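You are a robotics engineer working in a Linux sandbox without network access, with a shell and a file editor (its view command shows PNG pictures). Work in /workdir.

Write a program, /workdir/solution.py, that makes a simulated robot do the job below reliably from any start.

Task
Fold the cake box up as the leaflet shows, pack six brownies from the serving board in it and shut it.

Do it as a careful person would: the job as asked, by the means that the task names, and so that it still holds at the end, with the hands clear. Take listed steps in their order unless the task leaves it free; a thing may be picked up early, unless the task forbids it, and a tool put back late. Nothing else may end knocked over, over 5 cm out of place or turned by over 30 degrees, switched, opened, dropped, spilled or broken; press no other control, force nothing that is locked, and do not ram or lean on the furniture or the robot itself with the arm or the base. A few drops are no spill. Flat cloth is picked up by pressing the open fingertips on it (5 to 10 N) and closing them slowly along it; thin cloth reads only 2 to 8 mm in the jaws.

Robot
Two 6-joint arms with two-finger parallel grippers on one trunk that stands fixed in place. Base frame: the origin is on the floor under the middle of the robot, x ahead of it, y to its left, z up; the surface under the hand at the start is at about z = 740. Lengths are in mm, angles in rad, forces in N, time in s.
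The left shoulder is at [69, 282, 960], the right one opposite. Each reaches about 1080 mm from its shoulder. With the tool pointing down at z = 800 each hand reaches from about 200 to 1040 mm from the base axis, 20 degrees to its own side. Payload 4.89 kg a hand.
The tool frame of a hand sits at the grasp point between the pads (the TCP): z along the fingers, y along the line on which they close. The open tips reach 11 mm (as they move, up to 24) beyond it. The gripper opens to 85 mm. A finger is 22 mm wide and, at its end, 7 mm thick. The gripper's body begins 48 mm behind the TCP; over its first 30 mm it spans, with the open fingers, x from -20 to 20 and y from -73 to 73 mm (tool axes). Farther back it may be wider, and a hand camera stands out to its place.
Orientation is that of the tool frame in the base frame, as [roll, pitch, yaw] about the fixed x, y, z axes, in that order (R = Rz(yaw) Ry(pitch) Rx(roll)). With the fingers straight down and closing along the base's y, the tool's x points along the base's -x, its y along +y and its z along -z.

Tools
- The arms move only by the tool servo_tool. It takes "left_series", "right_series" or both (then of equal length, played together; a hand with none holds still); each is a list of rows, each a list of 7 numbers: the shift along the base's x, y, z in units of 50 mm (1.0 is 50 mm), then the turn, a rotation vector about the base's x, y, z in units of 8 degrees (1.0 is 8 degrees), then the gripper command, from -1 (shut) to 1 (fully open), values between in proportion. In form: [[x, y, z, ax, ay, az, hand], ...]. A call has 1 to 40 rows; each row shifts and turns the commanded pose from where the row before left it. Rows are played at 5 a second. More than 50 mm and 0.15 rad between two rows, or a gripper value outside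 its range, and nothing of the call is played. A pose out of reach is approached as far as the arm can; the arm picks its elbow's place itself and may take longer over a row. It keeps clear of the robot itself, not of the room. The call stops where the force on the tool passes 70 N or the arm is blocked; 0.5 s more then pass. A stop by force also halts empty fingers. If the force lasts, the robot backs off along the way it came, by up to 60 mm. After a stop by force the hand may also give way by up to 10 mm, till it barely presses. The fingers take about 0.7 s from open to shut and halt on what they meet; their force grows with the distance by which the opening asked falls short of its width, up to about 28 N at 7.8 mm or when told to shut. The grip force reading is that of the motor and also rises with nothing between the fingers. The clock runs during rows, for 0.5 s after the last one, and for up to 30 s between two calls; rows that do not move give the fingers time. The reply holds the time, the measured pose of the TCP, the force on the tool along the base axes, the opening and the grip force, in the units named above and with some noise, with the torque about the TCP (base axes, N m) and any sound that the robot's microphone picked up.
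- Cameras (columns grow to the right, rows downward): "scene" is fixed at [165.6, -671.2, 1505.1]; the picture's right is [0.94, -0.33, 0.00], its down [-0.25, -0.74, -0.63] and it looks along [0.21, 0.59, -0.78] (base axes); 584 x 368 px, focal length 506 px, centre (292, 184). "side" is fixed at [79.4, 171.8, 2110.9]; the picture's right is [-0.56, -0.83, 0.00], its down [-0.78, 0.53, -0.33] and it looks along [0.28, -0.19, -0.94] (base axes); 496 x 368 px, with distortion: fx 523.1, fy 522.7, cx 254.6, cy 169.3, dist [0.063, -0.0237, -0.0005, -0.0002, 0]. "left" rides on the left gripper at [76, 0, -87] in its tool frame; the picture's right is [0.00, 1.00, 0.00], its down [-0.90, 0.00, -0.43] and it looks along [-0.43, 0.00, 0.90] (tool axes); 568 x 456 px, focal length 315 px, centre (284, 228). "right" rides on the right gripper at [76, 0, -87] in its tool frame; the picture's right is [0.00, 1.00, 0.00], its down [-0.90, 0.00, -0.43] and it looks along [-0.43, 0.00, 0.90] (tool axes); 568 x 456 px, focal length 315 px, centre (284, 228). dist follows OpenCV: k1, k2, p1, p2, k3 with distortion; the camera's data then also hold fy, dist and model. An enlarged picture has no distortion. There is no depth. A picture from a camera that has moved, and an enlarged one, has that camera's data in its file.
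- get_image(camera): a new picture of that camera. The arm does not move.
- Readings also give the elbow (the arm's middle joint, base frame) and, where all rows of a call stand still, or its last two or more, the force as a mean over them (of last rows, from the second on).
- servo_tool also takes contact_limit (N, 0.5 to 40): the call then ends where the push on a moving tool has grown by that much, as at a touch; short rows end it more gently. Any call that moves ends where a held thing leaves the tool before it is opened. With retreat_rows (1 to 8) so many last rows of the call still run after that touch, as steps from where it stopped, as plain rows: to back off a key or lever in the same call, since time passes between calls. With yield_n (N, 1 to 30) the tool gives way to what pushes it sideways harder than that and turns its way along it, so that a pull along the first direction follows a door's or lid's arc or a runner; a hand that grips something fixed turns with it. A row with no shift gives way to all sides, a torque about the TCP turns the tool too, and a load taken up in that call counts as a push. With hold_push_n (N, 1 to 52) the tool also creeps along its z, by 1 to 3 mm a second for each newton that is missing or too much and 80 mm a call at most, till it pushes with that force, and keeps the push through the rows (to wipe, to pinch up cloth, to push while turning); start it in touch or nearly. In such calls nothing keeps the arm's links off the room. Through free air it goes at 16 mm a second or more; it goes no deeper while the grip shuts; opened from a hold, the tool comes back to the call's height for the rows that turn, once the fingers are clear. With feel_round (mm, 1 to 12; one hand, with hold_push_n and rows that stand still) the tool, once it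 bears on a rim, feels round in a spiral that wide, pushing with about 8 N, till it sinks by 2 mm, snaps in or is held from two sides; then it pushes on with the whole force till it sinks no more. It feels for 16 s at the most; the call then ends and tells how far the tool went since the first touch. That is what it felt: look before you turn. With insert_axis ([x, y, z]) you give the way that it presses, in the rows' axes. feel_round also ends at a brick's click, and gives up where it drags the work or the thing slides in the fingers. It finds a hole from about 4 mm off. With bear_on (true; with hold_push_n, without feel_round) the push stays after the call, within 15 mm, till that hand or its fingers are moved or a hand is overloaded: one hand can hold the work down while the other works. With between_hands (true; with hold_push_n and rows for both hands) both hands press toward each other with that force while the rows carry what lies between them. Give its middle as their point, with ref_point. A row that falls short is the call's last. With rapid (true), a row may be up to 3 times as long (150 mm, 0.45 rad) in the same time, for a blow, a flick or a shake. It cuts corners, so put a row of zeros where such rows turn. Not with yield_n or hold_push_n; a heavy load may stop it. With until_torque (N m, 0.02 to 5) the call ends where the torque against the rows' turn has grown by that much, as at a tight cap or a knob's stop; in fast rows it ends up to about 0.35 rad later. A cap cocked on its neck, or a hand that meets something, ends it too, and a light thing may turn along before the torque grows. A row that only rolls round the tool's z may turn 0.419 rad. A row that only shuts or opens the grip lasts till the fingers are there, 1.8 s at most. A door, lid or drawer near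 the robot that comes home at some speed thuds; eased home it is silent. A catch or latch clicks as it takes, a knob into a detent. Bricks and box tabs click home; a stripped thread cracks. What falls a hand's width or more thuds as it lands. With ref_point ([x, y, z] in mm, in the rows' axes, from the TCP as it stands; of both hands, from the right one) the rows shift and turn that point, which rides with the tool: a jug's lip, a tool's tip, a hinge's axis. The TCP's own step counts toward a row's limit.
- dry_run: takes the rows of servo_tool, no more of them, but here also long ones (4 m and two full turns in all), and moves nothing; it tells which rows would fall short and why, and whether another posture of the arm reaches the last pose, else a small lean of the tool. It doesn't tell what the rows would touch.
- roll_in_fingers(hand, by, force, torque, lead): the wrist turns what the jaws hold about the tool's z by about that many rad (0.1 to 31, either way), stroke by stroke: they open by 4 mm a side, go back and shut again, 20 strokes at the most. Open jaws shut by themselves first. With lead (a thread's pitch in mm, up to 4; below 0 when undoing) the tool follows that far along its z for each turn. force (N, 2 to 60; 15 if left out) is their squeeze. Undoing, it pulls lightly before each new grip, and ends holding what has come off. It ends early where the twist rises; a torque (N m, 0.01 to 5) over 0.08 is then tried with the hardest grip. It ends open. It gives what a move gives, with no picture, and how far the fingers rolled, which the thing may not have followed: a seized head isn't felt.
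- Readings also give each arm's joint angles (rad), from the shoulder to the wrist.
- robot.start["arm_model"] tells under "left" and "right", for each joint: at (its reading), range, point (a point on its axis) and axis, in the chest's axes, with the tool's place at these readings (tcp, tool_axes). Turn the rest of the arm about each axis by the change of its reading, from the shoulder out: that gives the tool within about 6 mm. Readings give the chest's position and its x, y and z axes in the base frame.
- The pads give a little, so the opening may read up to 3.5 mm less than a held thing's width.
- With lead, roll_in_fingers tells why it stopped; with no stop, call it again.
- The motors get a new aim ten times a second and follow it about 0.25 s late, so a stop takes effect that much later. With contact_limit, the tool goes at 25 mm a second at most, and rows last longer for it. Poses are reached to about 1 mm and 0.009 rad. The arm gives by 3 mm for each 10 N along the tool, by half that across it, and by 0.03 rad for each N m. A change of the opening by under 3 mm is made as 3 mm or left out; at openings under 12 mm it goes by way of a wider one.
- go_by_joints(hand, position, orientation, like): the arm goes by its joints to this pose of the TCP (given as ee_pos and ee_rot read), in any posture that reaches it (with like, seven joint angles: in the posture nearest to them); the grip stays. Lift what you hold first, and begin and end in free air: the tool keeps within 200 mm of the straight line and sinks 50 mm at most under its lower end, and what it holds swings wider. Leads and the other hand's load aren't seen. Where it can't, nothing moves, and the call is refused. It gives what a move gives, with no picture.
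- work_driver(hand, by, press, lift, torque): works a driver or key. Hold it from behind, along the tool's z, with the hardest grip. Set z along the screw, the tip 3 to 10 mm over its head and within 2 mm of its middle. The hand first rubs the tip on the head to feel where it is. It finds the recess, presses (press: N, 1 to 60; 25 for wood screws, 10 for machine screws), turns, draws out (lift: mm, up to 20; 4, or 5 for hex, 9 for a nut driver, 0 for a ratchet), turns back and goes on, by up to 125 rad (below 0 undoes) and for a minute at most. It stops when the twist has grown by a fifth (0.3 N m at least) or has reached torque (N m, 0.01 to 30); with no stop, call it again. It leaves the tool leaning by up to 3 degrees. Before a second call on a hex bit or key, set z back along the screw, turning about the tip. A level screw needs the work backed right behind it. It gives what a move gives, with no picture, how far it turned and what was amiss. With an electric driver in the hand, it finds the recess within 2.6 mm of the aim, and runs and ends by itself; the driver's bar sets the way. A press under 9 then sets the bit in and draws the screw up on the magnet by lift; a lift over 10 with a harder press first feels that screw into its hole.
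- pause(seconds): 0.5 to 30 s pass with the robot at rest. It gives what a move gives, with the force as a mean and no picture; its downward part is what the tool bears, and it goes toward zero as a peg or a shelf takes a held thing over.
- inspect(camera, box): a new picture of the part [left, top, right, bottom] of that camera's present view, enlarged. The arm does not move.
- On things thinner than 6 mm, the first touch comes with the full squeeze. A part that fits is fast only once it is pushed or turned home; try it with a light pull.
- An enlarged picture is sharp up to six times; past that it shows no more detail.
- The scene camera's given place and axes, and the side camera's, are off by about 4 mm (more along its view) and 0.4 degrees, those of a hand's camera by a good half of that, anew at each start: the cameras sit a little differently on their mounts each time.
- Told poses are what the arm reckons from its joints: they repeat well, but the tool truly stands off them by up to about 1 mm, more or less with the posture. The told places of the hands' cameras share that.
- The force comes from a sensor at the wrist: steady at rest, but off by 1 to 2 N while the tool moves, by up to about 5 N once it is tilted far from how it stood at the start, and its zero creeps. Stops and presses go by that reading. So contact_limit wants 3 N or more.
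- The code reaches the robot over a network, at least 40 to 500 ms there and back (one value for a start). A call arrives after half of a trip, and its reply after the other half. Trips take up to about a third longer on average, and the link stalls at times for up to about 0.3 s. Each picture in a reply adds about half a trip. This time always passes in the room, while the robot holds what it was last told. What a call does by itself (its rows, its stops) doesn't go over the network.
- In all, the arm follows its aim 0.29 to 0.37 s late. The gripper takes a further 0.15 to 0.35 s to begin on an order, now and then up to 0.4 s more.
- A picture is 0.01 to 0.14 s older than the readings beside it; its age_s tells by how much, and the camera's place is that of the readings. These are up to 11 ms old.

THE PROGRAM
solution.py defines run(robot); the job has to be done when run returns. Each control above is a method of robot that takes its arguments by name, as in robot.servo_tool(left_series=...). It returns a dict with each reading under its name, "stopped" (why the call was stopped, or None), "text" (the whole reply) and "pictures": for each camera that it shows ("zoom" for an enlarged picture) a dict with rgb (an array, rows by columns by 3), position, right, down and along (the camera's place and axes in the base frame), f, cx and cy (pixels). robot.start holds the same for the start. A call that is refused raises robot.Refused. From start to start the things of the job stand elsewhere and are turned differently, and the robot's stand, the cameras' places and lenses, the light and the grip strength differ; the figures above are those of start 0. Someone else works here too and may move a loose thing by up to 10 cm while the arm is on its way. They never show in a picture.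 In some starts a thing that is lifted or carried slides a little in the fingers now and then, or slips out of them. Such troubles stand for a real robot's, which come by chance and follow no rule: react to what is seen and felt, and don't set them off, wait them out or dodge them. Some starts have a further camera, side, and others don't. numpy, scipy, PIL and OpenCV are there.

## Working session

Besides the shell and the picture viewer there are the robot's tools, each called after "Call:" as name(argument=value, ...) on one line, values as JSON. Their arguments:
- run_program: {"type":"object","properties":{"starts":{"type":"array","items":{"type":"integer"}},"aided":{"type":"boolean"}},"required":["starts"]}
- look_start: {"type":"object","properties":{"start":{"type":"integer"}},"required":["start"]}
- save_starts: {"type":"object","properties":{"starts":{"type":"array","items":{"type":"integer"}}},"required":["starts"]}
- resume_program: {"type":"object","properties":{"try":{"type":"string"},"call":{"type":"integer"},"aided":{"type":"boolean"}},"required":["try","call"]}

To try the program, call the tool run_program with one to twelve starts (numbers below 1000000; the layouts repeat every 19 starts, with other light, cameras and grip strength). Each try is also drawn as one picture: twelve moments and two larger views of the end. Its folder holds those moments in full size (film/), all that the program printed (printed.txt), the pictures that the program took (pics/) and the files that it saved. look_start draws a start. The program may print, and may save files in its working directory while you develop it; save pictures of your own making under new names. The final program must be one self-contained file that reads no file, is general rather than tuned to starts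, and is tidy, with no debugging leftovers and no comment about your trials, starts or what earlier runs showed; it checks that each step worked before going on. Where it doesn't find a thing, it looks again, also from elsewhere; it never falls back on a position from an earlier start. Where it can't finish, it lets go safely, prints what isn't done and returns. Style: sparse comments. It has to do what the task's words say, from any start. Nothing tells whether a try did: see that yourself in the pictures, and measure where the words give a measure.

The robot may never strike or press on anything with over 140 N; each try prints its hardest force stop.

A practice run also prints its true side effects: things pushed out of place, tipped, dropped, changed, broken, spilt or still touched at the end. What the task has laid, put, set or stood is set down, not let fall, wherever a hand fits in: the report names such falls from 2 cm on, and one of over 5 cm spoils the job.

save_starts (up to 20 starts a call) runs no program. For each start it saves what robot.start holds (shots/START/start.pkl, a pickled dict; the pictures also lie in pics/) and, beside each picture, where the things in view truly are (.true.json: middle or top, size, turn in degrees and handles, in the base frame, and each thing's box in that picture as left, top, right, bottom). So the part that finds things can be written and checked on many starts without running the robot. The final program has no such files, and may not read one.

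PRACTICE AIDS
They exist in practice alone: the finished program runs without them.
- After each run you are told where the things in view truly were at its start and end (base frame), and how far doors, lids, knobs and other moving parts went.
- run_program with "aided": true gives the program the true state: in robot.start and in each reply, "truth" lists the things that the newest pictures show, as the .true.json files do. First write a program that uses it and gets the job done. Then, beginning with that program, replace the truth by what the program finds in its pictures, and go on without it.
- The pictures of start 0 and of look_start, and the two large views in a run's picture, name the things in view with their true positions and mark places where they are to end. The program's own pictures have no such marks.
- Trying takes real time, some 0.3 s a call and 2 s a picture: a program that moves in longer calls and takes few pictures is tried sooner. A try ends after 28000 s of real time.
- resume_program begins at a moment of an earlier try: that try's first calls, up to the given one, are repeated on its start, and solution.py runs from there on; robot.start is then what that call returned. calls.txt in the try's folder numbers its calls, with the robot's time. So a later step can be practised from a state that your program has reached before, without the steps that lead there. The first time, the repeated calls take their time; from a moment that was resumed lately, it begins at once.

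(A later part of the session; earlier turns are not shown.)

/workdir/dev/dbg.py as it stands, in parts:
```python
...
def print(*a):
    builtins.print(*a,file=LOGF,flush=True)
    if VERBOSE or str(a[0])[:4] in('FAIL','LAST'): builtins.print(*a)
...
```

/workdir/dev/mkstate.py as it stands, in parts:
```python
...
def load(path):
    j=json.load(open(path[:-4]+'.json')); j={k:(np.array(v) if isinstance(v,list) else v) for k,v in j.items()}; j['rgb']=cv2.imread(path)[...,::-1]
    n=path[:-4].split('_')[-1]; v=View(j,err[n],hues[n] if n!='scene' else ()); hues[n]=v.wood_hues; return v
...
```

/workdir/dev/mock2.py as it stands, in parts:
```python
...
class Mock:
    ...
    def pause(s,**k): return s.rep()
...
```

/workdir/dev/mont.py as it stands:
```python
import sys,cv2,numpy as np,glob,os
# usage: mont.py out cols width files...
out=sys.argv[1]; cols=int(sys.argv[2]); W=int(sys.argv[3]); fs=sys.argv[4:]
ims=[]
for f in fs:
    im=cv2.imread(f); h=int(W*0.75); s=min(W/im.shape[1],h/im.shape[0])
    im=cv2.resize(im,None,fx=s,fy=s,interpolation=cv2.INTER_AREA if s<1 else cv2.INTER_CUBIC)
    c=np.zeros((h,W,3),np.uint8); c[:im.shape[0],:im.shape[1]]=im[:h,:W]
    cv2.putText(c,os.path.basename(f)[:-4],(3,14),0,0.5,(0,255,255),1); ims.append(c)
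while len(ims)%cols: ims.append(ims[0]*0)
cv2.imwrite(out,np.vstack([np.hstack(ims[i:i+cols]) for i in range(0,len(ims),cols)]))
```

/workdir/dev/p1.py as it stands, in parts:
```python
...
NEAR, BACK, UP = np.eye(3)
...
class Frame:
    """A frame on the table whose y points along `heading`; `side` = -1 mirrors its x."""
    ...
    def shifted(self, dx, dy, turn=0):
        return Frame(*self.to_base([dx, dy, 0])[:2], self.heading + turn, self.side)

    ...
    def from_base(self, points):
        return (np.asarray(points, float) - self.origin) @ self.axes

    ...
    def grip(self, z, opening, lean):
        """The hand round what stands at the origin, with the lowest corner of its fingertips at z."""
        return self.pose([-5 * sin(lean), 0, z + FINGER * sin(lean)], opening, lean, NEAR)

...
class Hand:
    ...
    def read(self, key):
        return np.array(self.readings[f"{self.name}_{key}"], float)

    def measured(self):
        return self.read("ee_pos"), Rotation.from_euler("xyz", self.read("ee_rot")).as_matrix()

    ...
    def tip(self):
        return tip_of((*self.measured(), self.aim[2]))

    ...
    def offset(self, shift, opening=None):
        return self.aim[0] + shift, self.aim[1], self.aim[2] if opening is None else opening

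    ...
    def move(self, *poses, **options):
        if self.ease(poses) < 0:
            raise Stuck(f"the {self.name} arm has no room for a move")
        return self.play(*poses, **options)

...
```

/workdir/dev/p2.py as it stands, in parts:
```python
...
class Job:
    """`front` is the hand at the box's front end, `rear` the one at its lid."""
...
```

```bash
cd /workdir && sed -n 401,800p dev/p2.py
```

```text
        hand.clicks = 0
        for attempt in range(3):
            hand.move(plane.from_outside((85, 60), 84, 145), rest=3)
            hand.move(*map(plane.from_outside, ((48, 9), (30, 11), (18, 19), (1, 27))),
                      plane.from_outside((0, 33), 84, 124), step=5, rest=2)
            # The second finger passes over the inner wall's edge and bears on its face.
            hand.move(plane.from_outside((0, 33), 42, 124), step=3, rest=3)
            for inner, z in (((-22, 55), 31), ((-24, 44), 27), ((-25, 33), 22), ((-25, 22), 19)):
                hand.move(plane.astride(inner, (0, z)), step=3, rest=3)
            # Closing aslant lifts the tabs over the floor; they spring into their slots as the jaws open.
            lean = 19 + 3 * attempt
            hand.move(plane.from_inside(8, 31), step=1, rest=3)
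            for opening in (30, 25, 20, 15, 10):
                hand.move(plane.from_inside(lean, opening), step=1, rest=3)
            hand.move(plane.from_inside(lean, 24), plane.pose(-3.5, 19, 0, 30), step=1, rest=3)
            hand.move(plane.pose(-3.5, 70, 0, 30), step=15)
            hand.move(plane.pose(-5, 70), rest=4)
            hand.move(plane.pose(-5, 30), step=3, contact_limit=20)
            hand.move(plane.pose(-5, 90), step=15)
            if hand.clicks >= 2:
                self.rear.let_go()
                return
        raise Stuck("the tabs did not click into their slots")

    def fold_back_wall(self):
        """Hold the back wall down and tip the tray up against it."""
        hand = self.front
        self.hold_and_locate(self.rear, RIM, (0, 110, BACK), 30)

        def place(angle, gap=-4):
            y, z = (BACK_HINGE, 1.5) + polar(174.6 + gap, 180 - angle) + polar(24, 90 - angle)
            return [0, y - FINGER, z]

        camera = self.camera_side(hand, *map(place, (0, 45, 90)))

        def at(*where):
            return self.box.pose(place(*where), camera=camera)

        hand.travel(at(0, 12))
        idle = hand.force()
        hand.move(*map(at, range(0, 91, 5)), step=8)
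        bent = np.linalg.norm(hand.force() - idle) > 2
        hand.move(*map(at, range(80, 39, -10)), at(40, 25), step=8)
        hand.move(self.box.pose([0, -60, 220], camera=camera))
        self.rear.let_go(step=2)
        self.rear.move(self.rear.offset(UP * 10), step=2)
        self.rear.move(self.rear.offset(self.box.axes @ [0, 60, 120]), step=15)
        self.headroom = 170
        if not bent:
            raise Stuck("the back wall was not folded")

    def fold_lid(self):
        """Press the lid back on the table, which tips the tray up, and fold its wings and flap."""
        front, rear = self.front, self.rear

        def on_lid(angle):
            return self.box.pose([0, *(BACK_HINGE, 7) + polar(78, angle)], 0, 33, -BACK)

        self.step_aside(rear)
        front.move(self.box.pose([0, 100, 160], 0, 33, -BACK), on_lid(50))
        front.move(*map(on_lid, (35, 25, 15, 5)), step=5)
        if not front.touch(front.offset(UP * -17)):
            raise Stuck("the lid could not be held down")
        front.press(50)
        wing = [(-8, 21), (-17, 20), (-23, 15), (-26, 9), (-28, -1)]
        panels = [(wing_outline(s), NEAR * WING_HINGE * s + BACK * 220, NEAR * s, WING_WIDTH, wing)
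                  for s in (-1, 1)]
        panels.append((FLAP, BACK * FLAP_HINGE, BACK, FLAP_WIDTH, [(-4, 20)]))
        self.locate(rear, LID, 290)
        for edges, hinge, out, width, tail in panels:
            camera = self.camera_side(rear, hinge + out * 50, hinge) if edges is FLAP else NEAR
            if not any(self.fold_panel(rear, hinge, out, width, tail, 1, camera) for _ in range(3)):
                raise Stuck("a wing or the flap did not come up")
        self.step_aside(rear)
        front.let_go(step=4)
        front.move(*map(on_lid, (25, 35, 45)), self.box.pose([0, 90, 130], 0, 33, -BACK), step=6)
        # The lid may outweigh the tray and leave it tipped up.
        front.move(self.box.pose([0, 40, 130]))
        front.move(self.box.pose([0, 40, CARD + 3]), step=5, contact_limit=4)
        front.move(self.box.pose([0, 40, 130]), step=20)

    def floor(self, point):
        """The level of what lies under a point."""
        if (np.abs(self.box.from_base(point)[:2]) < SIDE_HINGE).all():
            return CARD
        on_board = (np.abs(self.board.from_base(point)[:2]) < (BOARD_WIDTH / 2, BOARD_LENGTH / 2)).all()
        return BOARD_HEIGHT if on_board else 0

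    def no_room(self, place, brownies):
        """A wall or another brownie is where the open fingers would go."""
        fingers = place.patch((-FINGER, FINGER), np.r_[-42:-25:4, 26:43:4], 0)
        walls = np.abs(np.abs(self.box.from_base(fingers)[..., :2]).max(2) - SIDE_HINGE)
        return walls.min() < 4 or any(
            np.abs(other.from_base(fingers[1:-1])[..., :2]).max(2).min() < BROWNIE / 2 for other in brownies)

    def plan_grip(self, brownie, others, goal):
        """The hand, its lean and the brownie's frame, turned so that the fingers close along its y."""
        def merit(hand, lean, turn):
            place = brownie.squared_to(self.box, turn)
            poses = [place.grip(90, 52, lean), place.grip(10, 52, lean)]
            if brownie.stands:
                # Its top faces away from the wall it fell off, and ends up if it faces the camera.
                cost = 5 * abs(place.axes[:, 1] @ brownie.axes[:, 0]) - 0.3 * self.open_side(place)
            else:
                poses.append(goal.grip(70, 46, lean))
                cost = abs(turn) / 100 + 2 * self.no_room(place, others)
            return hand.ease(poses, self.rest_pose(hand.other)) - lean / 100 - cost

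        hand, lean, turn = max(product((self.front, self.rear), (0, 16), (0, 90, -90, 180)),
                               key=lambda plan: merit(*plan))
        return hand, lean, brownie.squared_to(self.box, turn)

    def open_side(self, place):
        """1 if the place's x points away from the nearest wall, else -1."""
        local = [self.box.from_base(place.to_base(NEAR * x))[:2] for x in (-1, 1)]
        return 2 * np.abs(np.abs(local).max(1) - SIDE_HINGE).argmax() - 1

    def pick(self, hand, lean, place, brownie, opening):
        """Grip the brownie. Returns the grip's place and its height, or None."""
        over = place.grip(90, 52, lean)
        inward = unit((hand.arm.points[0] - over[0]) * (1, 1, 0))
        hand.travel((over[0] + inward * 80 + UP * 80, *over[1:]), self.headroom)
        hand.move(over, rest=2)
        view = hand.view()
        seen = [other for other in find_brownies(view, self.floor)
                if other.stands == brownie.stands and np.linalg.norm(other.origin - brownie.origin) < 30]
        if seen:
            place, brownie = seen[0].squared_to(place), seen[0]
        elif not brownie.share_seen(view) > 0.9:
            return None
        if brownie.stands:
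            place = place.shifted(4 * self.open_side(place), 0)
        depth = brownie.size[2] - 17
        z = brownie.level + depth
        hand.move(place.grip(max(z + 30, 50), 52, lean))
        if hand.move(place.grip(z, 52, lean), step=4, contact_limit=4):
            if hand.tip()[2] > TABLE + BOARD_HEIGHT + 7:
                hand.move(hand.offset(UP * 40))
                return None
            z = BOARD_HEIGHT + depth
        # Cake dents easily: close in small steps, to just under its width.
        for _ in range(3):
            hand.move(*(place.grip(z, opening + gap, lean) for gap in (9.6, 6.4, 3.2, 0)), rest=4)
            hand.wait()
            if hand.read("gripper_width") < BROWNIE - 0.6:
                break
        return place, z

    def rim_in_place(self, view):
        """The front wall's top edge shows wherever the picture's border and the fingers allow."""
        in_view = view.sample(view.light, self.box.to_base([FRONT_RIM[:, :3]])) > view.wood_light - 1
        return find_edges(view, self.box, FRONT_RIM, 4)[0].sum() >= 0.4 * in_view.sum()

    def carry(self, hand, lean, place, z, spot):
        """Set the held brownie down on a spot, or back on its place if the spot is gone or blocked."""
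        def set_down(place, z):
            hand.move(place.grip(z + 0.3, opening, lean), step=3, rest=2, contact_limit=4)
            return hand.tip()[2] < TABLE + z + 15

        opening, goal = hand.aim[2], self.box.shifted(*spot)
        way = [place, goal]
        if self.floor(place.origin) != CARD:
            # In over a side wall, clear of the lid and of the brownies packed before.
            way.insert(1, self.box.shifted(np.sign(self.box.from_base(place.origin)[0]) * 140, spot[1]))
        way = [frame.grip(53, opening, lean) for frame in way]
        hand.move(*way, step=20, rest=1)
        if not (self.rim_in_place(hand.view()) and set_down(goal, CARD + 5)):
            hand.move(*way[::-1], step=20, rest=1)
            set_down(place, z)
        hand.move(hand.offset(0, 46), rest=3)
        hand.move(hand.offset(UP * 60), step=20)

    def lay_flat(self, hand, lean, place, vacant):
        """Set the held brownie on the board, turned so far that it settles on its broad face."""
        def way(turn):
            goal = Frame(*vacant.origin[:2], self.board.heading + turn, self.board.side)
            return [place.grip(69, opening, lean), goal.grip(69, opening, lean),
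                    *(goal.pose([0, 0, z], opening, lean - 55, NEAR) for z in (69, 20))]

        opening = hand.aim[2]
        *above, down = max(map(way, (90, -90)), key=hand.ease)
        hand.move(*above, step=20)
        hand.move(down, step=3, contact_limit=3)
        hand.move(hand.offset(0, 46), rest=3)
        hand.move(hand.offset(UP * 90), step=20)

    def loose_brownies(self, view):
        """The brownies in a view that are neither packed nor among other people's things."""
        def loose(brownie):
            x, y, _ = self.board.from_base(brownie.origin)
            gap = np.linalg.norm(self.box.from_base(brownie.origin)[:2] - np.array(self.SPOTS), axis=1).min()
            return abs(y) < BOARD_LENGTH / 2 + 110 and x > -130 and (gap > 9 or brownie.stands)

        return list(filter(loose, find_brownies(view, self.floor)))

    def seek_brownies(self):
        middle = self.box.from_base(self.board.origin)[1]
        over_board = [(-135, middle + shift) for shift in (0, -150, 150)]
        for x, y in (*over_board, (30, -150), (130, 50), (30, 200)):
            hand = max((self.front, self.rear),
                       key=lambda hand: hand.ease([self.box.pose([x, y, 170])], self.rest_pose(hand.other)))
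            self.step_aside(hand.other)
            found = self.loose_brownies(self.look(hand, y, x))
            if found:
                return found
        raise Stuck("no more brownies are to be seen")

    def pack(self):
        hand, waiting, vacant, misses = self.front, [], self.board, 0
        for attempt in range(20):
            view = self.locate(hand, RIM, (0, -30, 30)[misses % 3])
            strays = [brownie for brownie in self.loose_brownies(view) if brownie.level == CARD][:1]
            free = [spot for spot in self.SPOTS if not self.filled(view, spot) or any(
                np.linalg.norm(self.box.from_base(stray.origin)[:2] - spot) < 30 for stray in strays)]
            if not free:
                return
            waiting = waiting or strays or self.seek_brownies()
            waiting.sort(key=lambda brownie: self.box.from_base(brownie.origin)[1])
            brownie = (strays or waiting)[0]
            waiting = [other for other in waiting if other is not brownie]
            if brownie.level == BOARD_HEIGHT:
                vacant = brownie
            hand, lean, place = self.plan_grip(brownie, waiting + find_brownies(view, self.floor),
                                               self.box.shifted(*free[0]))
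            self.step_aside(hand.other)
            misses = max(0, attempt + len(free) - len(self.SPOTS))
            held = self.pick(hand, lean, place, brownie, BROWNIE - min(2.4, 1.5 + 0.3 * misses))
            if held and not brownie.stands:
                self.carry(hand, lean, *held, free[0])
                continue
            if held:
                self.lay_flat(hand, lean, held[0], vacant)
            waiting = []
        raise Stuck("not all brownies could be packed")

    def filled(self, view, spot):
        return Brownie(*self.box.to_base([*spot, 0])[:2], self.box.heading, CARD).share_seen(view) > 0.5

    def swing_lid(self):
        """The rear hand swings the lid over till it stands ajar, while the front hand holds the box."""
        front, rear = self.front, self.rear
        self.hold_and_locate(front, RIM, (0, -77, -BACK, 42, 46), 25, look_at=60)
        lid = LidPlane(self.box)
        rear.travel(lid.finger((312, 40)), self.headroom)
        rear.move(*(lid.finger(polar(185, a) + (BACK_HINGE + 8 * a / 90, CARD / 2))
                    for a in range(10, 91, 4)), step=12)
        rear.move(*(lid.on_lid(a, 190 - a / 2, 8) for a in range(94, 123, 4)), step=8)
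        rear.move(lid.on_lid(128, 120, 7, 20), lid.on_lid(134, 105, 6, 45), lid.on_lid(140, 88, 4, 70),
                  lid.on_lid(146, 72, 3, 82), lid.on_lid(149, 60, 2, 82), step=5)
        way_out = ((0, 0, 30), (0, -30, 38), (0, -60, 86))
        front.move(*(front.offset(self.box.axes @ shift) for shift in way_out), step=8)
        front.move(front.aim, rest=2)
        front.aim = (*front.measured(), 0)
        rear.move(lid.behind(156, 95), lid.behind(158, 87), step=3)

    def bend_flap(self, gap):
        """Tells whether the flap is bent in. It may evade the finger, or its edge may jam the jaws."""
        hand, lid = self.front, LidPlane(self.box)
        hand.move(lid.on_corner(22, 35, off=50), lid.on_corner(22, 35, off=10), rest=2)
        idle = hand.force()
        hand.move(lid.on_corner(gap + 2, 35), lid.on_corner(gap + 1, 50), step=3)
        for stage in ((gap, 65, 26, 1), (gap, 80, 26, 2), (gap - 1, 100, 22, 4)):
            hand.move(lid.on_corner(*stage), step=2, rest=2)
        push = (idle - hand.force()) @ self.box.axes[:, 1]
        if push > 1.5 and hand.read("gripper_width") < hand.aim[2] + 5:
            return True
        # Open wide, or the finger would hook the flap on its way up.
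        hand.move(hand.offset(0, 85), rest=4)
        hand.move(hand.offset(UP * 45), step=10)
        return False

    def press_lid(self):
        hand, lid = self.front, LidPlane(self.box)
        # The flap has to be well down inside the front wall before the finger lets it spring back.
        for stage in ((13, 103, 18, 5), (9, 103, 18, 5), (6.5, 97, 12, 5)):
            hand.move(lid.on_corner(*stage), step=2, rest=2)
        hand.move(lid.on_lid(176, 133, 1.5, 60, -5), step=1.5, rest=2)
        hand.move(lid.on_lid(180, 133, -0.5, 60, -5), step=2, rest=2)
        hand.move(hand.offset(UP * 42), step=4)
        hand.move(hand.offset(UP * 45), step=10)

    def lid_is_down(self):
        """From low in front, no brownie shows under the flap."""
        high, low = (self.box.pose([0, -140, z], 0, 42, -BACK) for z in (130, 70))
        self.front.move(high, low, rest=2)
        view = self.front.view()
        self.front.move(high)
        return not any(self.filled(view, spot) for spot in self.SPOTS)

    def shut(self):
        self.swing_lid()
        for gap in (19, 18, 17, 16, 15):
            if self.bend_flap(gap):
                self.press_lid()
                if self.lid_is_down():
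                    break
        self.rear.move(LidPlane(self.box).behind(158, 100), step=6)
        self.rear.move(self.rear.offset(UP * 80), step=6)
        self.step_aside(self.rear)
        if not self.is_shut():
            raise Stuck("the lid did not stay shut")

    def is_shut(self):
        """No brownie shows from above, and from behind the lid is seen to end short of the front wall."""
        view = self.look(self.front, 0)
        if any(self.filled(view, spot) for spot in self.SPOTS):
            return False
        self.step_aside(self.front)
        self.rear.travel(self.box.pose([-40, 150, 110], 0, 35), self.headroom)
        view = self.rear.view()
        self.step_aside(self.rear)
        lines = self.box.patch(np.arange(-70, 71, 4), np.arange(-92, -65), 43)
        profile = np.median(np.log(view.sample(view.rgb, lines)), 1)
        return np.abs(profile[3:] - profile[:-3]).max() > 0.18

    def steps(self):
        return [("finding the things", self.survey),
                ("folding the sides", self.fold_sides),
                ("folding the ears", self.fold_ears),
                ("rolling the front wall", self.roll_front),
                ("folding the back wall", self.fold_back_wall),
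                ("folding the lid's wings and flap", self.fold_lid),
                ("packing the brownies", self.pack),
                ("shutting the box", self.shut)]


def run(robot):
    job = Job(robot)
    steps = job.steps()
    for done, (_, step) in enumerate(steps):
        try:
            step()
        except (Stuck, robot.Refused) as trouble:
            for hand in job.hands:
                with suppress(Stuck, robot.Refused):
                    hand.withdraw()
            print(f"Stopped, as {trouble}. Not done: {', '.join(name for name, _ in steps[done:])}.")
            return
    print("The box is folded, packed with six brownies and shut.")
```

```bash
cd /workdir && ls runs/135_start214/pics | grep png | tr '\n' ' '; echo; sed -n 165,310p runs/135_start214/calls.txt | cut -c1-130
```

```text
000_left.png 000_right.png 000_scene.png 000_side.png 003_scene.png 004_left.png 005_right.png 012_right.png 014_right.png 017_right.png 021_left.png 023_left.png 026_left.png 035_left.png 060_left.png 066_left.png 077_left.png 086_left.png 108_left.png 118_right.png 130_right.png 139_left.png 155_left.png 203_left.png 221_right.png 262_left.png 266_left.png 270_left.png 276_left.png 283_left.png 284_scene.png 286_left.png 290_left.png 296_left.png 303_left.png 307_left.png 313_left.png 320_left.png 324_left.png 330_left.png 337_left.png 338_scene.png 340_left.png 341_scene.png 343_left.png 344_scene.png 346_left.png 347_scene.png 349_left.png 350_scene.png 
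165 443.4 s get_image
166 447.6 s servo_tool
167 448.7 s pause
168 457.0 s servo_tool
169 458.1 s pause
170 463.6 s servo_tool
171 464.6 s servo_tool
172 469.5 s servo_tool
173 471.2 s servo_tool
174 473.9 s servo_tool
175 477.1 s servo_tool
176 481.0 s servo_tool
177 484.5 s servo_tool
178 486.7 s servo_tool
179 488.6 s servo_tool
180 492.3 s servo_tool
181 492.4 s get_image
182 494.9 s servo_tool
183 496.7 s servo_tool
184 498.1 s servo_tool
185 499.3 s pause
186 504.0 s servo_tool
187 509.2 s servo_tool
188 510.4 s pause
189 514.0 s servo_tool
190 516.7 s servo_tool
191 518.7 s servo_tool
192 522.2 s servo_tool
193 524.0 s servo_tool
194 525.4 s servo_tool
195 526.5 s pause
196 531.2 s servo_tool
197 536.5 s servo_tool
198 537.6 s pause
199 541.3 s servo_tool
200 543.9 s servo_tool
201 546.0 s servo_tool
202 550.1 s servo_tool
203 551.8 s servo_tool
204 553.2 s servo_tool
205 554.4 s pause
206 559.0 s servo_tool
207 564.1 s servo_tool
208 565.2 s pause
209 566.7 s servo_tool
210 568.2 s servo_tool
211 570.2 s servo_tool
212 574.5 s servo_tool
213 577.8 s servo_tool
214 583.4 s servo_tool
215 585.2 s servo_tool
216 590.9 s servo_tool
217 592.9 s servo_tool
218 594.6 s servo_tool
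219 594.6 s get_image
220 597.1 s servo_tool
221 599.2 s servo_tool
222 599.2 s get_image
223 601.6 s servo_tool
224 603.8 s servo_tool
225 605.5 s servo_tool
226 605.5 s get_image
227 606.7 s servo_tool
228 609.4 s servo_tool
229 611.8 s servo_tool
230 613.0 s pause
231 617.4 s servo_tool
232 617.5 s get_image
233 621.8 s servo_tool
234 624.6 s servo_tool
235 626.5 s servo_tool
236 627.7 s servo_tool
237 630.6 s servo_tool
238 630.7 s get_image
239 630.8 s get_image
240 633.8 s servo_tool
241 633.8 s get_image
242 637.2 s servo_tool
243 639.9 s servo_tool
244 641.5 s servo_tool
245 641.6 s get_image
246 642.9 s servo_tool
247 645.5 s servo_tool
248 648.0 s servo_tool
249 649.1 s pause
250 655.8 s servo_tool
251 655.8 s get_image
252 662.1 s servo_tool
253 666.0 s servo_tool
254 667.8 s servo_tool
255 669.1 s servo_tool
256 672.4 s servo_tool
257 672.4 s get_image
258 675.0 s servo_tool
259 677.4 s servo_tool
260 679.1 s servo_tool
261 679.1 s get_image
262 680.4 s servo_tool
263 683.1 s servo_tool
264 685.5 s servo_tool
265 686.7 s pause
266 693.4 s servo_tool
267 693.4 s get_image
268 699.9 s servo_tool
269 703.8 s servo_tool
270 705.6 s servo_tool
271 706.9 s servo_tool
272 710.6 s servo_tool
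273 710.6 s get_image
274 713.0 s servo_tool
275 716.0 s servo_tool
276 717.7 s servo_tool
277 717.7 s get_image
278 718.9 s servo_tool
279 721.5 s servo_tool
280 724.0 s servo_tool
281 725.1 s pause
282 732.0 s servo_tool
283 732.0 s get_image
284 738.7 s servo_tool
285 742.6 s servo_tool
286 744.4 s servo_tool
287 745.7 s servo_tool
288 749.6 s servo_tool
289 749.6 s get_image
290 749.8 s get_image
291 751.3 s servo_tool
292 751.4 s get_image
293 751.5 s get_image
294 753.5 s servo_tool
295 753.5 s get_image
296 753.6 s get_image
297 755.3 s servo_tool
298 755.4 s get_image
299 755.5 s get_image
300 757.5 s servo_tool
301 757.5 s get_image
302 757.6 s get_image
303 759.5 s servo_tool
304 760.4 s servo_tool
305 762.2 s servo_tool
306 763.1 s servo_tool
```

```bash
cd /workdir && P=runs/135_start214/pics; python dev/mont.py /tmp/a.png 4 400 $P/221_right.png $P/262_left.png $P/266_left.png $P/270_left.png $P/276_left.png $P/283_left.png $P/284_scene.png $P/286_left.png $P/290_left.png $P/296_left.png $P/303_left.png $P/307_left.png $P/313_left.png $P/320_left.png $P/324_left.png $P/330_left.png; ls runs/135_start214/film
```

```text
00_0s.png
01_38s.png
02_84s.png
03_127s.png
04_184s.png
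05_261s.png
06_326s.png
07_457s.png
08_631s.png
09_743s.png
10_754s.png
11_763s.png
```

View /tmp/a.png

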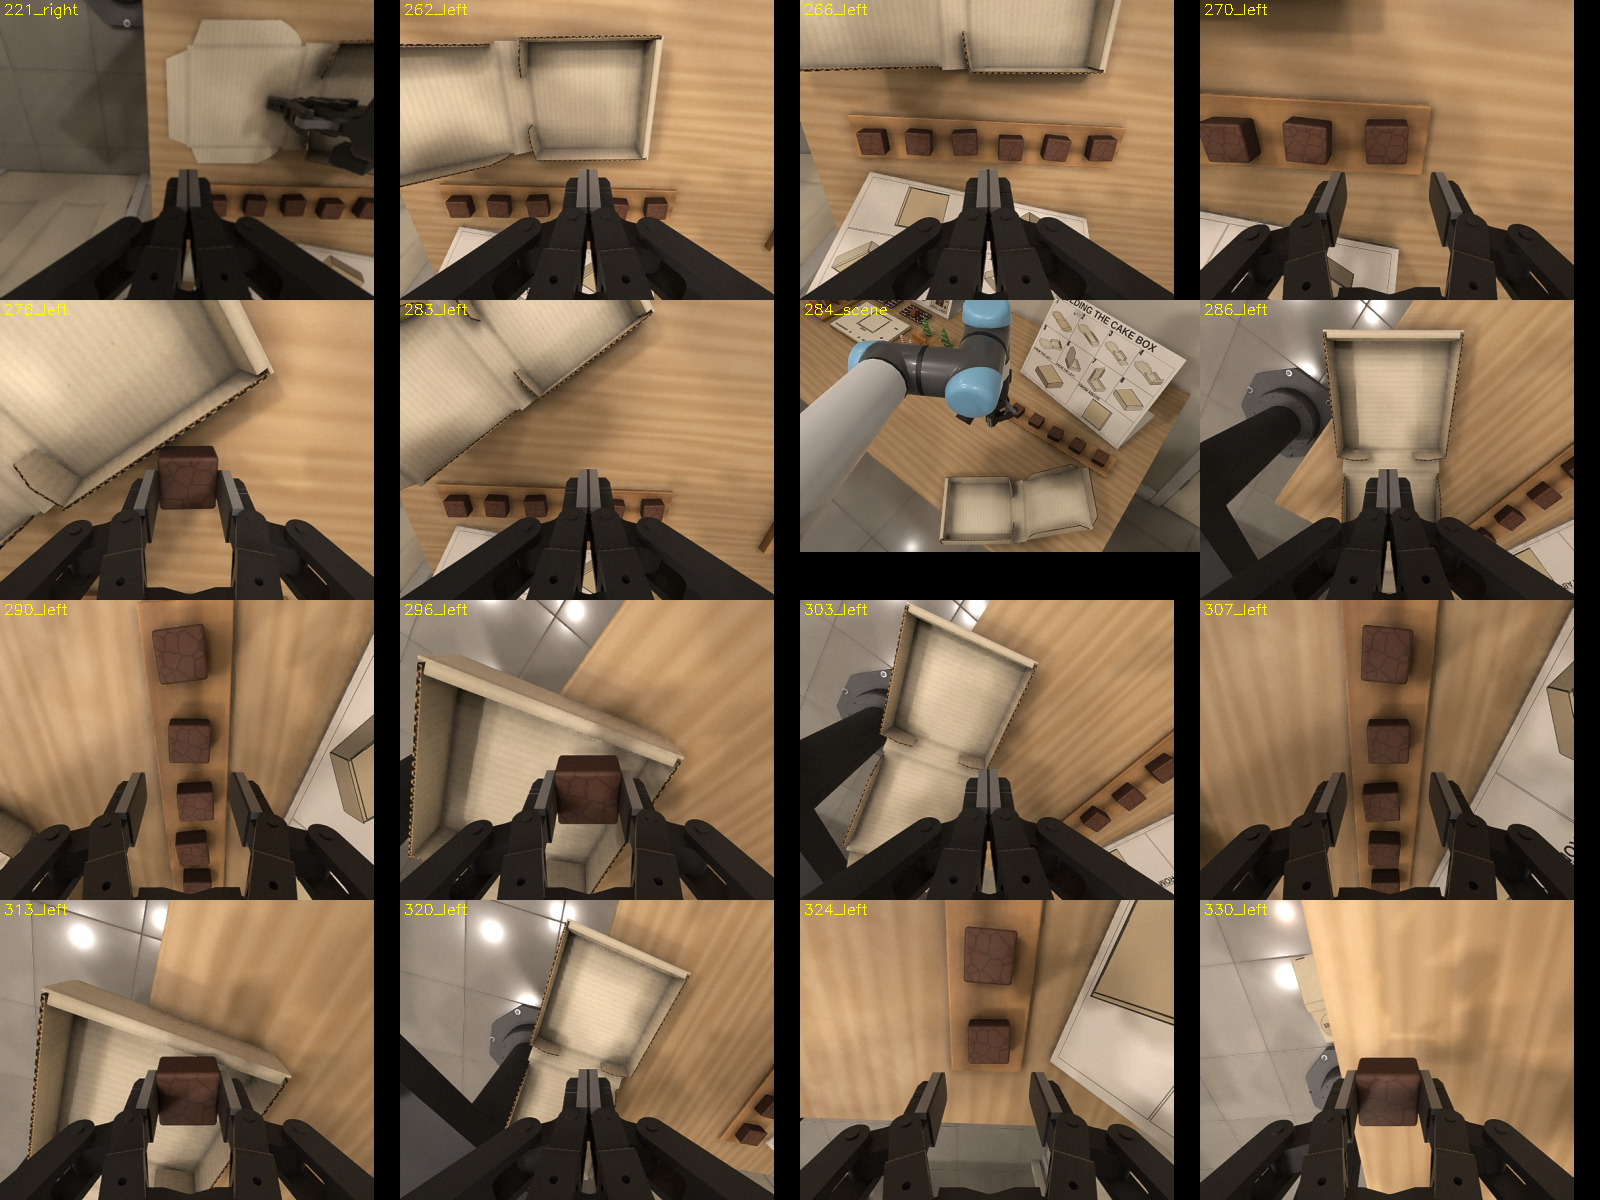

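```bash
cd /workdir && P=runs/135_start214/pics; python dev/mont.py /tmp/a.png 3 568 $P/262_left.png $P/266_left.png $P/276_left.png runs/135_start214/film/08_631s.png $P/286_left.png $P/296_left.png; cat $P/262_left.json; cat dev/mk.py; cat dev/mkstate.py; cat dev/smoke.py
```

```text
{"position": [589.1, 172.7, 1059.8], "right": [0.6799, 0.7333, -0.0015], "down": [0.663, -0.6138, 0.4286], "along": [0.3134, -0.2924, -0.9035], "f": 315.0, "cx": 284.0, "cy": 228.0, "age_s": 0.066}"""mk.py last [run first] [extra.py]: build solution.py with harness"""
import sys,json,glob
a=sys.argv[1:]; at=[int(x[1:]) for x in a if x[0]=='@']; a=[x for x in a if x[0]!='@']; extra=[x for x in a if x.endswith('.py')]; a=[x for x in a if x not in extra]
last=int(a[0]); R=None; first=0
if len(a)>1:
    d=glob.glob("/workdir/runs/%03d_start%s"%(int(a[1].split(":")[0]),(a[1].split(":")+["*"])[1]))[0]; first=int(a[2]); R=json.load(open(glob.glob(d+'/**/state.json',recursive=True)[0]))[a[2]]; print(d.split('/')[-1],'call',R['call'])
if at: R['call']=at[0]; R['aim']=None
src=''.join(open('/workdir/dev/'+f).read() for f in ['p1.py','p2.py','dbg.py']+extra)+'\nFIRST,LAST,RESUME=%r,%r,%r\n'%(first,last,R)
compile(src,'s','exec'); open('/workdir/solution.py','w').write(src)
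"""mkstate.py rundir call rim_picture: rebuild the program's state of a clean run from its pictures"""
import sys,json,glob,pickle,os
exec(open('p1.py').read()+open('p2.py').read())
np.set_printoptions(precision=2,suppress=True)
d,call,rim=sys.argv[1],int(sys.argv[2]),sys.argv[3]
start=pickle.load(open('../shots/%s/start.pkl'%d.split('start')[-1],'rb'))
hues={'left':[],'right':[],'scene':[]}; err={k:np.zeros(6) for k in hues}
def load(path):
    j=json.load(open(path[:-4]+'.json')); j={k:(np.array(v) if isinstance(v,list) else v) for k,v in j.items()}; j['rgb']=cv2.imread(path)[...,::-1]
    n=path[:-4].split('_')[-1]; v=View(j,err[n],hues[n] if n!='scene' else ()); hues[n]=v.wood_hues; return v
fs=[f for f in sorted(glob.glob(d+'/pics/*.png')) if '/000_' not in f]
views=[load(f) for f in fs[:3]]
score,blank=search(views,BLANK,Frame(600,0,90),420,range(0,360,3))
br=[b.origin for v in views for b in find_brownies(v) if np.linalg.norm(b.origin-blank.origin)<500]
box=Frame(*blank.origin[:2],blank.heading,-np.sign(blank.from_base(np.median(br,0))[0]))
for k in (3,6):
    n=fs[k][:-4].split('_')[-1]; vs=[load(f) for f in fs[k:k+3]]
    box=fit(vs[:1],box,BLANK)[0]; box,err[n],_=fit(vs,box,BLANK,calibrate=True); print(n,err[n][:3],err[n][3:]*1000,box.origin,box.heading)
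for f in fs[9:]:
    v=load(f)
    if rim in f: break
box=Frame(*map(float,sys.argv[4:7]),box.side)
box=fit([v],box,RIM)[0]; print('rim',box.origin,box.heading)
fr=lambda F:[float(F.origin[0]),float(F.origin[1]),float(F.heading),int(F.side)]
S=dict(box=fr(box),board=fr(box.shifted(-194,0)),headroom=170,err=[err[n].tolist() for n in('left','right')],hues=[np.round(hues[n],3).tolist() for n in('left','right')],aim=None,call=call,arm=start['arm_model'])
json.dump({'7':S},open(d+'/state.json','w'),default=lambda a:a.tolist())
"""run solution.py against a dummy robot that replays the start; catches typos early"""
import pickle,runpy,os,json,numpy as np
os.chdir('/tmp')
class R:
    class Refused(Exception): pass
    def __init__(s):
        s.start=pickle.load(open('/workdir/shots/0/start.pkl','rb')); s.n=0
        s.start['truth']=[dict(name='cake box',centre=[374,-56,742],yaw=175,tilt=0)]
    def __getattr__(s,k):
        def f(**a):
            s.n+=1
            if s.n>12: raise s.Refused('smoke end')
            return dict(s.start,stopped=None,text='')
        return f
runpy.run_path('/workdir/solution.py')['run'](R()); print('smoke ok')
```

View /tmp/a.png

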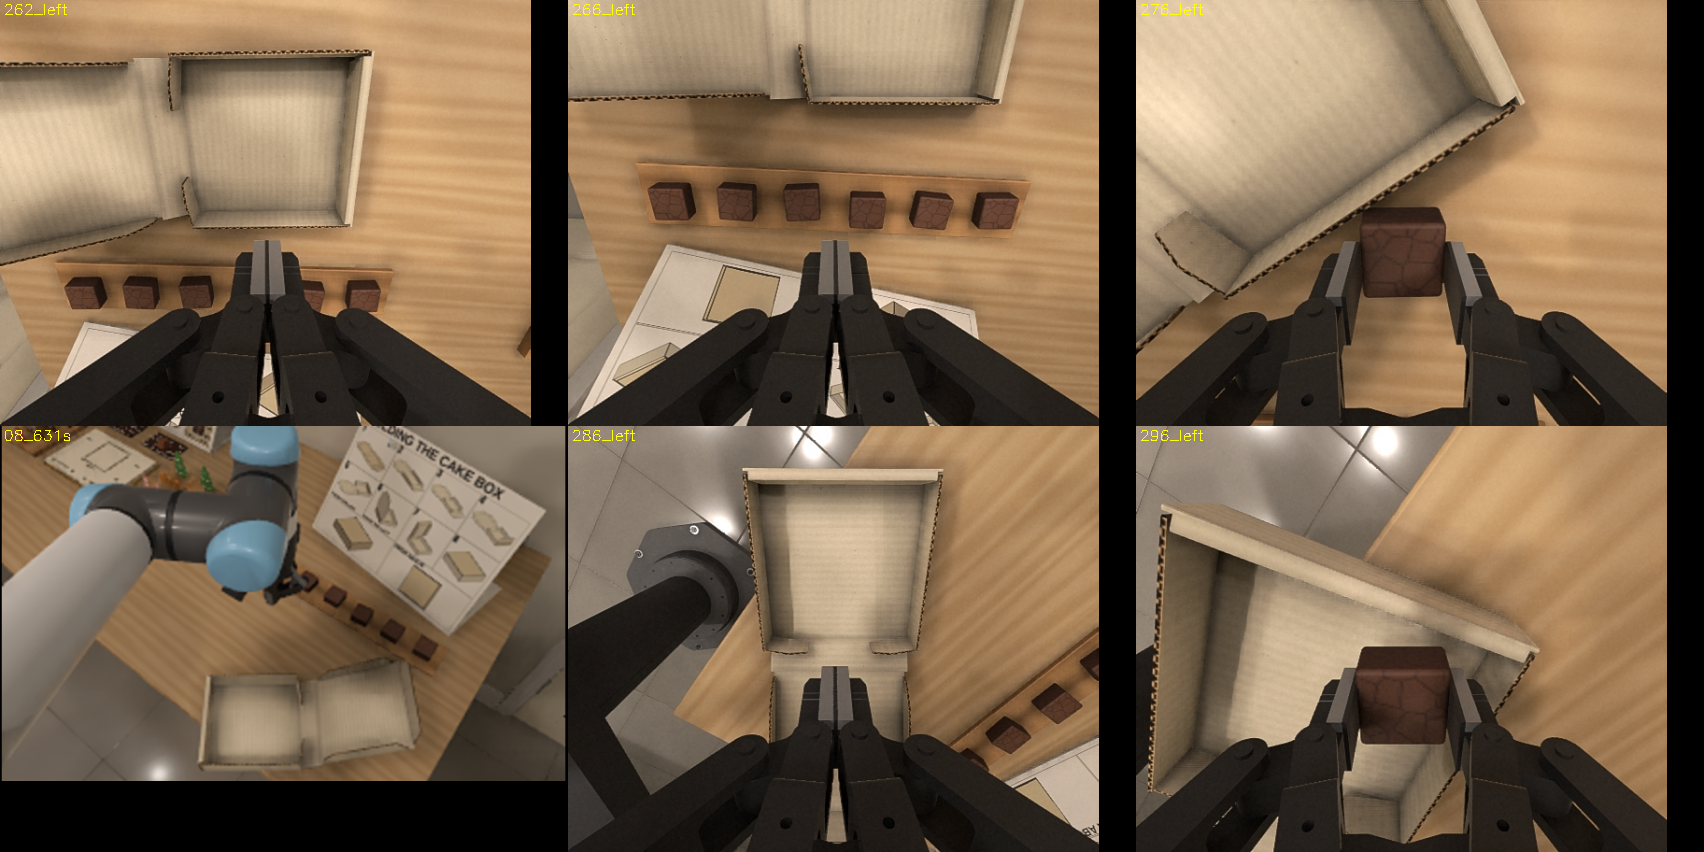

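```bash
cd /workdir && cat dev/dbg.py; ls dev | tr '\n' ' '; ls shots | tr '\n' ' '; cp solution.py /tmp/keep.py; cat > /tmp/probe.py <<'E'
import numpy as np
def run(robot):
    for cam in ("side","scene","left"):
        try: r=robot.get_image(camera=cam)
        except robot.Refused as e: print(cam,e); continue
        for t in r.get("truth",[]):
            if t["name"] in("cake box","cake box back wall","cake box lid","cake box wall top","cake box left side","cake box right side","brownie"): print(cam,{k:v for k,v in t.items() if k not in("box","handles")})
    s=robot.start
    print({k:s[k] for k in s if k.startswith("left_ee") or k=="left_gripper_width"})
E
cp /tmp/probe.py solution.py
```

```text
# ---- harness
np.set_printoptions(precision=1,suppress=True,linewidth=220)
import builtins
LOGF=open('log.txt','w')
def print(*a):
    builtins.print(*a,file=LOGF,flush=True)
    if VERBOSE or str(a[0])[:4] in('FAIL','LAST'): builtins.print(*a)
VERBOSE=False
SH={'left':'L','right':'R','side':'s','front':'f','back':'b','ear':'e','wall':'w','top':'top','inner':'in','lid':'lid','wing':'wg','flap':'flap'}
class Spy:
    def __init__(s,robot,n): s.r=robot; s.n=n; s.start=dict(robot.start); s.Refused=robot.Refused; s.T={}; s.now={}; s.br=[]; s.note(robot.start); s.maxf=0
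    def note(s,r):
        t=r.get('truth')
        if t:
            s.now={o['name']:o for o in t}; s.T.update(s.now); s.br=[o for o in t if o['name']=='brownie']
        s.last=r; s.t=r.get('time',s.__dict__.get('t',0))
    def __getattr__(s,k):
        def f(**a):
            r=getattr(s.r,k)(**a); s.n+=1; s.note(r)
            if r.get('stopped') and 'as much as was asked' not in r['stopped']: print('  STOP',s.n,r['stopped'][:110])
            for h in re.findall(r'heard:.*',r.get('text','')): print('  ',s.n,h[:60])
            return r
        return f
    def angles(s): return ' '.join('%s=%.0f'%(''.join(SH[w] for w in k[9:].split()),v['now']) for k,v in sorted(s.now.items()) if 'now' in v and 'cake' in k and abs(v['now'])>.5)
    def err(s,F):
        b=s.T.get('cake box')
        if not b: return ''
        c=np.array([*b['centre'][:2],740.]); d=F.from_base(c)[:2]+[0,86.6*(cos(b['tilt'])-1)]
        return '%s %.1f'%(d,wrap(b['yaw']+90-F.heading))
def after(cls,name,fn):
    old=getattr(cls,name)
    def new(self,*a,**k):
        r=old(self,*a,**k); fn(self,r,*a); return r
    setattr(cls,name,new)
after(Job,'locate',lambda j,r,h,e,*y:print('  loc',j.robot.n,h.name[0],j.robot.err(j.box),'f%.0f'%firmness(e,find_edges(r,j.box,e,2)[0]),j.robot.angles()))
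after(Job,'calibrate',lambda j,r,h,y:print('  cal',h.name[0],h.camera_error[:3],np.degrees(h.camera_error[3:])*10,j.robot.err(j.box)))
after(Job,'fold_panel',lambda j,r,*a:print('  panel',j.robot.n,r,j.robot.angles()))
after(Job,'fold_ear',lambda j,r,*a:print('  ear',j.robot.n,j.robot.angles()))
def fr(F): return (round(float(F.origin[0]),2),round(float(F.origin[1]),2),round(float(F.heading),2),int(F.side))
def state(j): return dict(box=fr(j.box),board=fr(j.board),headroom=j.headroom,err=[np.round(h.camera_error,5).tolist() for h in j.hands],hues=[np.round(h.wood_hues,3).tolist() for h in j.hands],aim=[[np.round(h.aim[0],2).tolist(),np.round(Rotation.from_matrix(h.aim[1]).as_rotvec(),5).tolist(),round(float(h.aim[2]),1)] for h in j.hands])
def run(robot):
    import traceback,json
    spy=Spy(robot,RESUME['call'] if RESUME else 0)
    if RESUME: spy.start.update(spy.pause(seconds=0.5)); spy.start['arm_model']=RESUME['arm']
    j=Job(spy)
    if RESUME:
        j.box,j.board,j.headroom=Frame(*RESUME['box']),Frame(*RESUME['board']),RESUME['headroom']
        j.front,j.rear=j.hands if j.box.side>0 else j.hands[::-1]
        for h,e in zip(j.hands,RESUME['err']): h.camera_error=np.array(e)
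        for h,e in zip(j.hands,RESUME.get('hues',[])): h.wood_hues=e
        for h,a in zip(j.hands,RESUME['aim'] or []): h.aim=(np.array(a[0]),rotation(a[1]),a[2])
    S={}
    try:
        for k,(name,step) in enumerate(j.steps()):
            if FIRST<=k<=LAST:
                step(); print('LAST' if k==LAST else 'DONE',k,name,'call',spy.n,'t%.0f'%spy.t,spy.angles()); S[k+1]=dict(state(j),call=spy.n,arm=spy.start['arm_model'])
    except Exception as e:
        print('FAIL',repr(e),'call',spy.n,spy.angles(),[(f.name,f.lineno) for f in traceback.extract_tb(e.__traceback__) if f.name not in('new','run')])
    json.dump(S,open('state.json','w'))
cols.py dbg.py e1.py e10.py e11.py e12.py e13.py e14.py e15.py e16.py e17.py e18.py e19.py e2.py e3.py e4.py e5.py e6.py e7.py e8.py e9.py geo.py kin.py km.py km2.py ld.py lib0.py lib1.py lib2.py m3.py m4.py m5.py mk.py mk.sh mkstate.py mock.py mock2.py mont.py p1.py p1_064.py p1_091.py p1_097.py p1_109.py p2.py p2_064.py p2_075.py p2_084.py p2_091.py p2_097.py p2_109.py p2_119.py p2_old.py rect.py smoke.py sol_119.py sol_134.py t1.py t2.py t3.py t4.py t5.py t6.py t7.py t_66.py t_66b.py t_ear.py t_h.py t_low.py t_reg.py t_rim.py t_st.py t_sv.py t_sv2.py t_sv3.py t_sv4.py t_v.py t_wood.py t_wood2.py t_wood3.py t_wood4.py tb.py tb2.py top.py tv.py x_a.py x_creep.py x_exp.py x_pk.py x_regain.py x_roll.py x_shut.py x_tr.py x_v.py 0 1 10 11 12 13 14 15 16 17 18 19 2 20 21 22 23 24 25 26 27 28 29 3 30 31 32 33 34 35 36 37 38 39 4 40 41 42 43 44 45 46 47 48 49 5 50 51 52 53 54 55 56 57 58 6 7 8 8098 9 
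```

Call:
resume_program(try="135_start214", call=230, aided=true)

```text
start 214: the program ran to its end; ended at 613 s after 3 calls; force stops 0; side effects: brownie is still touched; picture: runs/136_start214/film.png
truly, at the start (base frame, mm): cake box middle [694.0, 187.0, 741.0], turned 137.0 degrees; brownie middle [669.0, -123.0, 759.0], turned -137.0 degrees; cake box inside top [693.0, 186.0, 743.0], turned 137.0 degrees; brownie middle [821.0, 31.0, 759.0], turned -139.0 degrees; brownie middle [869.0, 84.0, 759.0], turned -132.0 degrees; brownie middle [620.0, -176.0, 759.0], turned -133.0 degrees; brownie middle [717.0, -69.0, 759.0], turned -130.0 degrees; brownie middle [772.0, -22.0, 759.0], turned -134.0 degrees; cake box right front ear middle [692.0, 335.0, 741.0], turned to 0.0 degrees (shut 90.0, open 0.0); cake box lid flap middle [489.0, -37.0, 741.0], turned to 0.0 degrees (shut 90.0, open 0.0); cake box right side middle [619.0, 256.0, 741.0], turned to 0.0 degrees (shut 90.0, open 0.0); cake box front wall middle [766.0, 266.0, 741.0], turned to -0.0 degrees (shut 90.0, open 0.0); cake box wall top middle [781.0, 283.0, 741.0], turned to 0.0 degrees (shut 90.0, open 0.0); cake box left lid wing middle [620.0, -29.0, 741.0], turned to 0.0 degrees (shut 90.0, open 0.0); cake box inner wall middle [796.0, 299.0, 741.0], turned to 0.0 degrees (shut 90.0, open 0.0); cake box lid middle [554.0, 35.0, 741.0], turned to 0.0 degrees (shut 90.0, open 0.0)
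truly, at the end (base frame, mm): cake box middle [641.0, 128.0, 741.0], turned 138.0 degrees; brownie middle [669.0, -123.0, 759.0], turned -137.0 degrees; cake box inside top [640.0, 127.0, 743.0], turned 138.0 degrees; brownie middle [821.0, 31.0, 759.0], turned -139.0 degrees; brownie middle [870.0, 85.0, 759.0], turned -131.0 degrees; brownie middle [620.0, -176.0, 759.0], turned -133.0 degrees; brownie middle [717.0, -69.0, 759.0], turned -130.0 degrees; brownie middle [772.0, -22.0, 759.0], turned -134.0 degrees; cake box left side middle [702.0, 73.0, 761.0], turned to 88.2 degrees (shut 90.0, open 0.0); serving board middle [746.0, -47.0, 744.0], turned -135.0 degrees; cake box wall top middle [697.0, 190.0, 781.0], turned to 78.7 degrees (shut 90.0, open 0.0); cake box inner wall middle [694.0, 187.0, 763.0], turned to 100.0 degrees (shut 90.0, open 0.0); cake box left back ear middle [627.0, 23.0, 762.0], turned to 80.4 degrees (shut 90.0, open 0.0); leaflet middle [877.0, -206.0, 873.0], turned -147.0 degrees; snowman head middle [1072.0, 290.0, 767.0], turned -135.0 degrees; cake box back wall middle [571.0, 51.0, 751.0], turned to 29.4 degrees (shut 90.0, open 0.0)
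truly, parts that move: cake box right front ear turns from 90 (shut) to 0 (open) degrees: 0 at the start, -34.8 to 159.2 on the way, 89.5 at the end; cake box lid flap turns from 90 (shut) to 0 (open) degrees: 0 at the start, 0 to 91.6 on the way, 47.4 at the end; cake box right side turns from 90 (shut) to 0 (open) degrees: 0 at the start, 0 to 148.3 on the way, 88.2 at the end; cake box front wall turns from 90 (shut) to 0 (open) degrees: -0 at the start, -0.1 to 90.6 on the way, 89.3 at the end; cake box wall top turns from 90 (shut) to 0 (open) degrees: 0 at the start, 0 to 101 on the way, 78.7 at the end; cake box left lid wing turns from 90 (shut) to 0 (open) degrees: 0 at the start, 0 to 172 on the way, 93.1 at the end; cake box inner wall turns from 90 (shut) to 0 (open) degrees: 0 at the start, -2.2 to 107.5 on the way, 100 at the end; cake box lid turns from 90 (shut) to 0 (open) degrees: 0 at the start, -1 to 0.9 on the way, -0.6 at the end
], 'size': [38.0, 38.0, 22.0], 'yaw': -139.0, 'tilt': 0, 'foot_top_z': [748.0, 770.0]}
scene {'name': 'brownie', 'centre': [870.0, 85.0, 759.0], 'size': [38.0, 38.0, 22.0], 'yaw': -131.0, 'tilt': 0, 'foot_top_z': [748.0, 770.0]}
scene {'name': 'brownie', 'centre': [620.0, -176.0, 759.0], 'size': [38.0, 38.0, 22.0], 'yaw': -133.0, 'tilt': 0, 'foot_top_z': [748.0, 770.0]}
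scene {'name': 'brownie', 'centre': [717.0, -69.0, 759.0], 'size': [38.0, 38.0, 22.0], 'yaw': -130.0, 'tilt': 0, 'foot_top_z': [748.0, 770.0]}
scene {'name': 'brownie', 'centre': [772.0, -22.0, 759.0], 'size': [38.0, 38.0, 22.0], 'yaw': -134.0, 'tilt': 0, 'foot_top_z': [748.0, 770.0]}
scene {'name': 'cake box left side', 'centre': [702.0, 73.0, 761.0], 'moves': 'turns', 'axis': [-0.67, -0.74, 0.0], 'pivot': [701.0, 73.0, 741.0], 'now': 88.2, 'shut_open': [90.0, 0.0]}
scene {'name': 'cake box wall top', 'centre': [697.0, 190.0, 781.0], 'moves': 'turns', 'axis': [0.74, -0.67, 0.0], 'pivot': [699.0, 193.0, 780.0], 'now': 78.7, 'shut_open': [90.0, 0.0]}
left {'name': 'cake box', 'centre': [641.0, 128.0, 741.0], 'size': [163.0, 173.0, 3.0], 'yaw': 138.0, 'tilt': 0, 'foot_top_z': [740.0, 743.0]}
left {'name': 'brownie', 'centre': [669.0, -123.0, 759.0], 'size': [38.0, 38.0, 22.0], 'yaw': -137.0, 'tilt': 0, 'foot_top_z': [748.0, 770.0]}
left {'name': 'brownie', 'centre': [821.0, 31.0, 759.0], 'size': [38.0, 38.0, 22.0], 'yaw': -139.0, 'tilt': 0, 'foot_top_z': [748.0, 770.0]}
left {'name': 'brownie', 'centre': [869.0, 85.0, 759.0], 'size': [38.0, 38.0, 22.0], 'yaw': -131.0, 'tilt': 0, 'foot_top_z': [748.0, 770.0]}
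left {'name': 'brownie', 'centre': [620.0, -176.0, 759.0], 'size': [38.0, 38.0, 22.0], 'yaw': -133.0, 'tilt': 0, 'foot_top_z': [748.0, 770.0]}
left {'name': 'brownie', 'centre': [717.0, -69.0, 759.0], 'size': [38.0, 38.0, 22.0], 'yaw': -130.0, 'tilt': 0, 'foot_top_z': [748.0, 770.0]}
left {'name': 'brownie', 'centre': [772.0, -22.0, 759.0], 'size': [38.0, 38.0, 22.0], 'yaw': -134.0, 'tilt': 0, 'foot_top_z': [748.0, 770.0]}
left {'name': 'cake box left side', 'centre': [702.0, 73.0, 761.0], 'moves': 'turns', 'axis': [-0.67, -0.74, 0.0], 'pivot': [701.0, 73.0, 741.0], 'now': 88.2, 'shut_open': [90.0, 0.0]}
left {'name': 'cake box wall top', 'centre': [697.0, 190.0, 781.0], 'moves': 'turns', 'axis': [0.74, -0.67, 0.0], 'pivot': [699.0, 193.0, 780.0], 'now': 78.7, 'shut_open': [90.0, 0.0]}
{'left_ee_pos': [869.3, 85.1, 774.3], 'left_ee_rot': [3.141, 0.002, 2.428], 'left_gripper_width': 36.8}
```

```bash
cd /workdir && cat > /tmp/x.py <<'E'

def run(robot):
    np.set_printoptions(precision=1,suppress=True,linewidth=200)
    import pickle
    S=dict(robot.start); S.update(robot.pause(seconds=0.5)); S['arm_model']=ARM
    class R: start=S
    j=Job(R); 
    for h in j.hands: h.robot=robot
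    j.box=Frame(641,128,228,1); h=j.hands[0]; h.aim=(*h.measured(),36.5)
    def show(tag):
        r=robot.get_image(camera='left'); T={}
        for t in r['truth']: T.setdefault(t['name'],[]).append(t)
        b=T.get('cake box',[{}])[0]
        br=max(T.get('brownie',[{'centre':[0,0,0]}]),key=lambda t:t['centre'][2])
        print(tag,'tip',j.box.from_base(h.tip()),'box',b.get('centre'),b.get('yaw'),b.get('tilt'),'br',br['centre'],br.get('tilt'),br.get('foot_top_z'),'F',h.read('contact_force'))
    h.move(h.offset(UP*40),step=20,rest=1); show('up')
    for x in (-140,-110,-90,-70,-40,0,46):
        h.move(j.box.shifted(x,-29).grip(53,36.5,0),step=20,rest=1); show(x)
E
python - <<'E'
import pickle,json
s=pickle.load(open('/workdir/shots/0/start.pkl','rb'))
arm=json.loads(json.dumps(s['arm_model'],default=lambda a:a.tolist()))
open('/workdir/solution.py','w').write(open('/workdir/dev/p1.py').read()+open('/workdir/dev/p2.py').read()+'\nARM=%r\n'%arm+open('/tmp/x.py').read())
E
```

```text
(no output)
```

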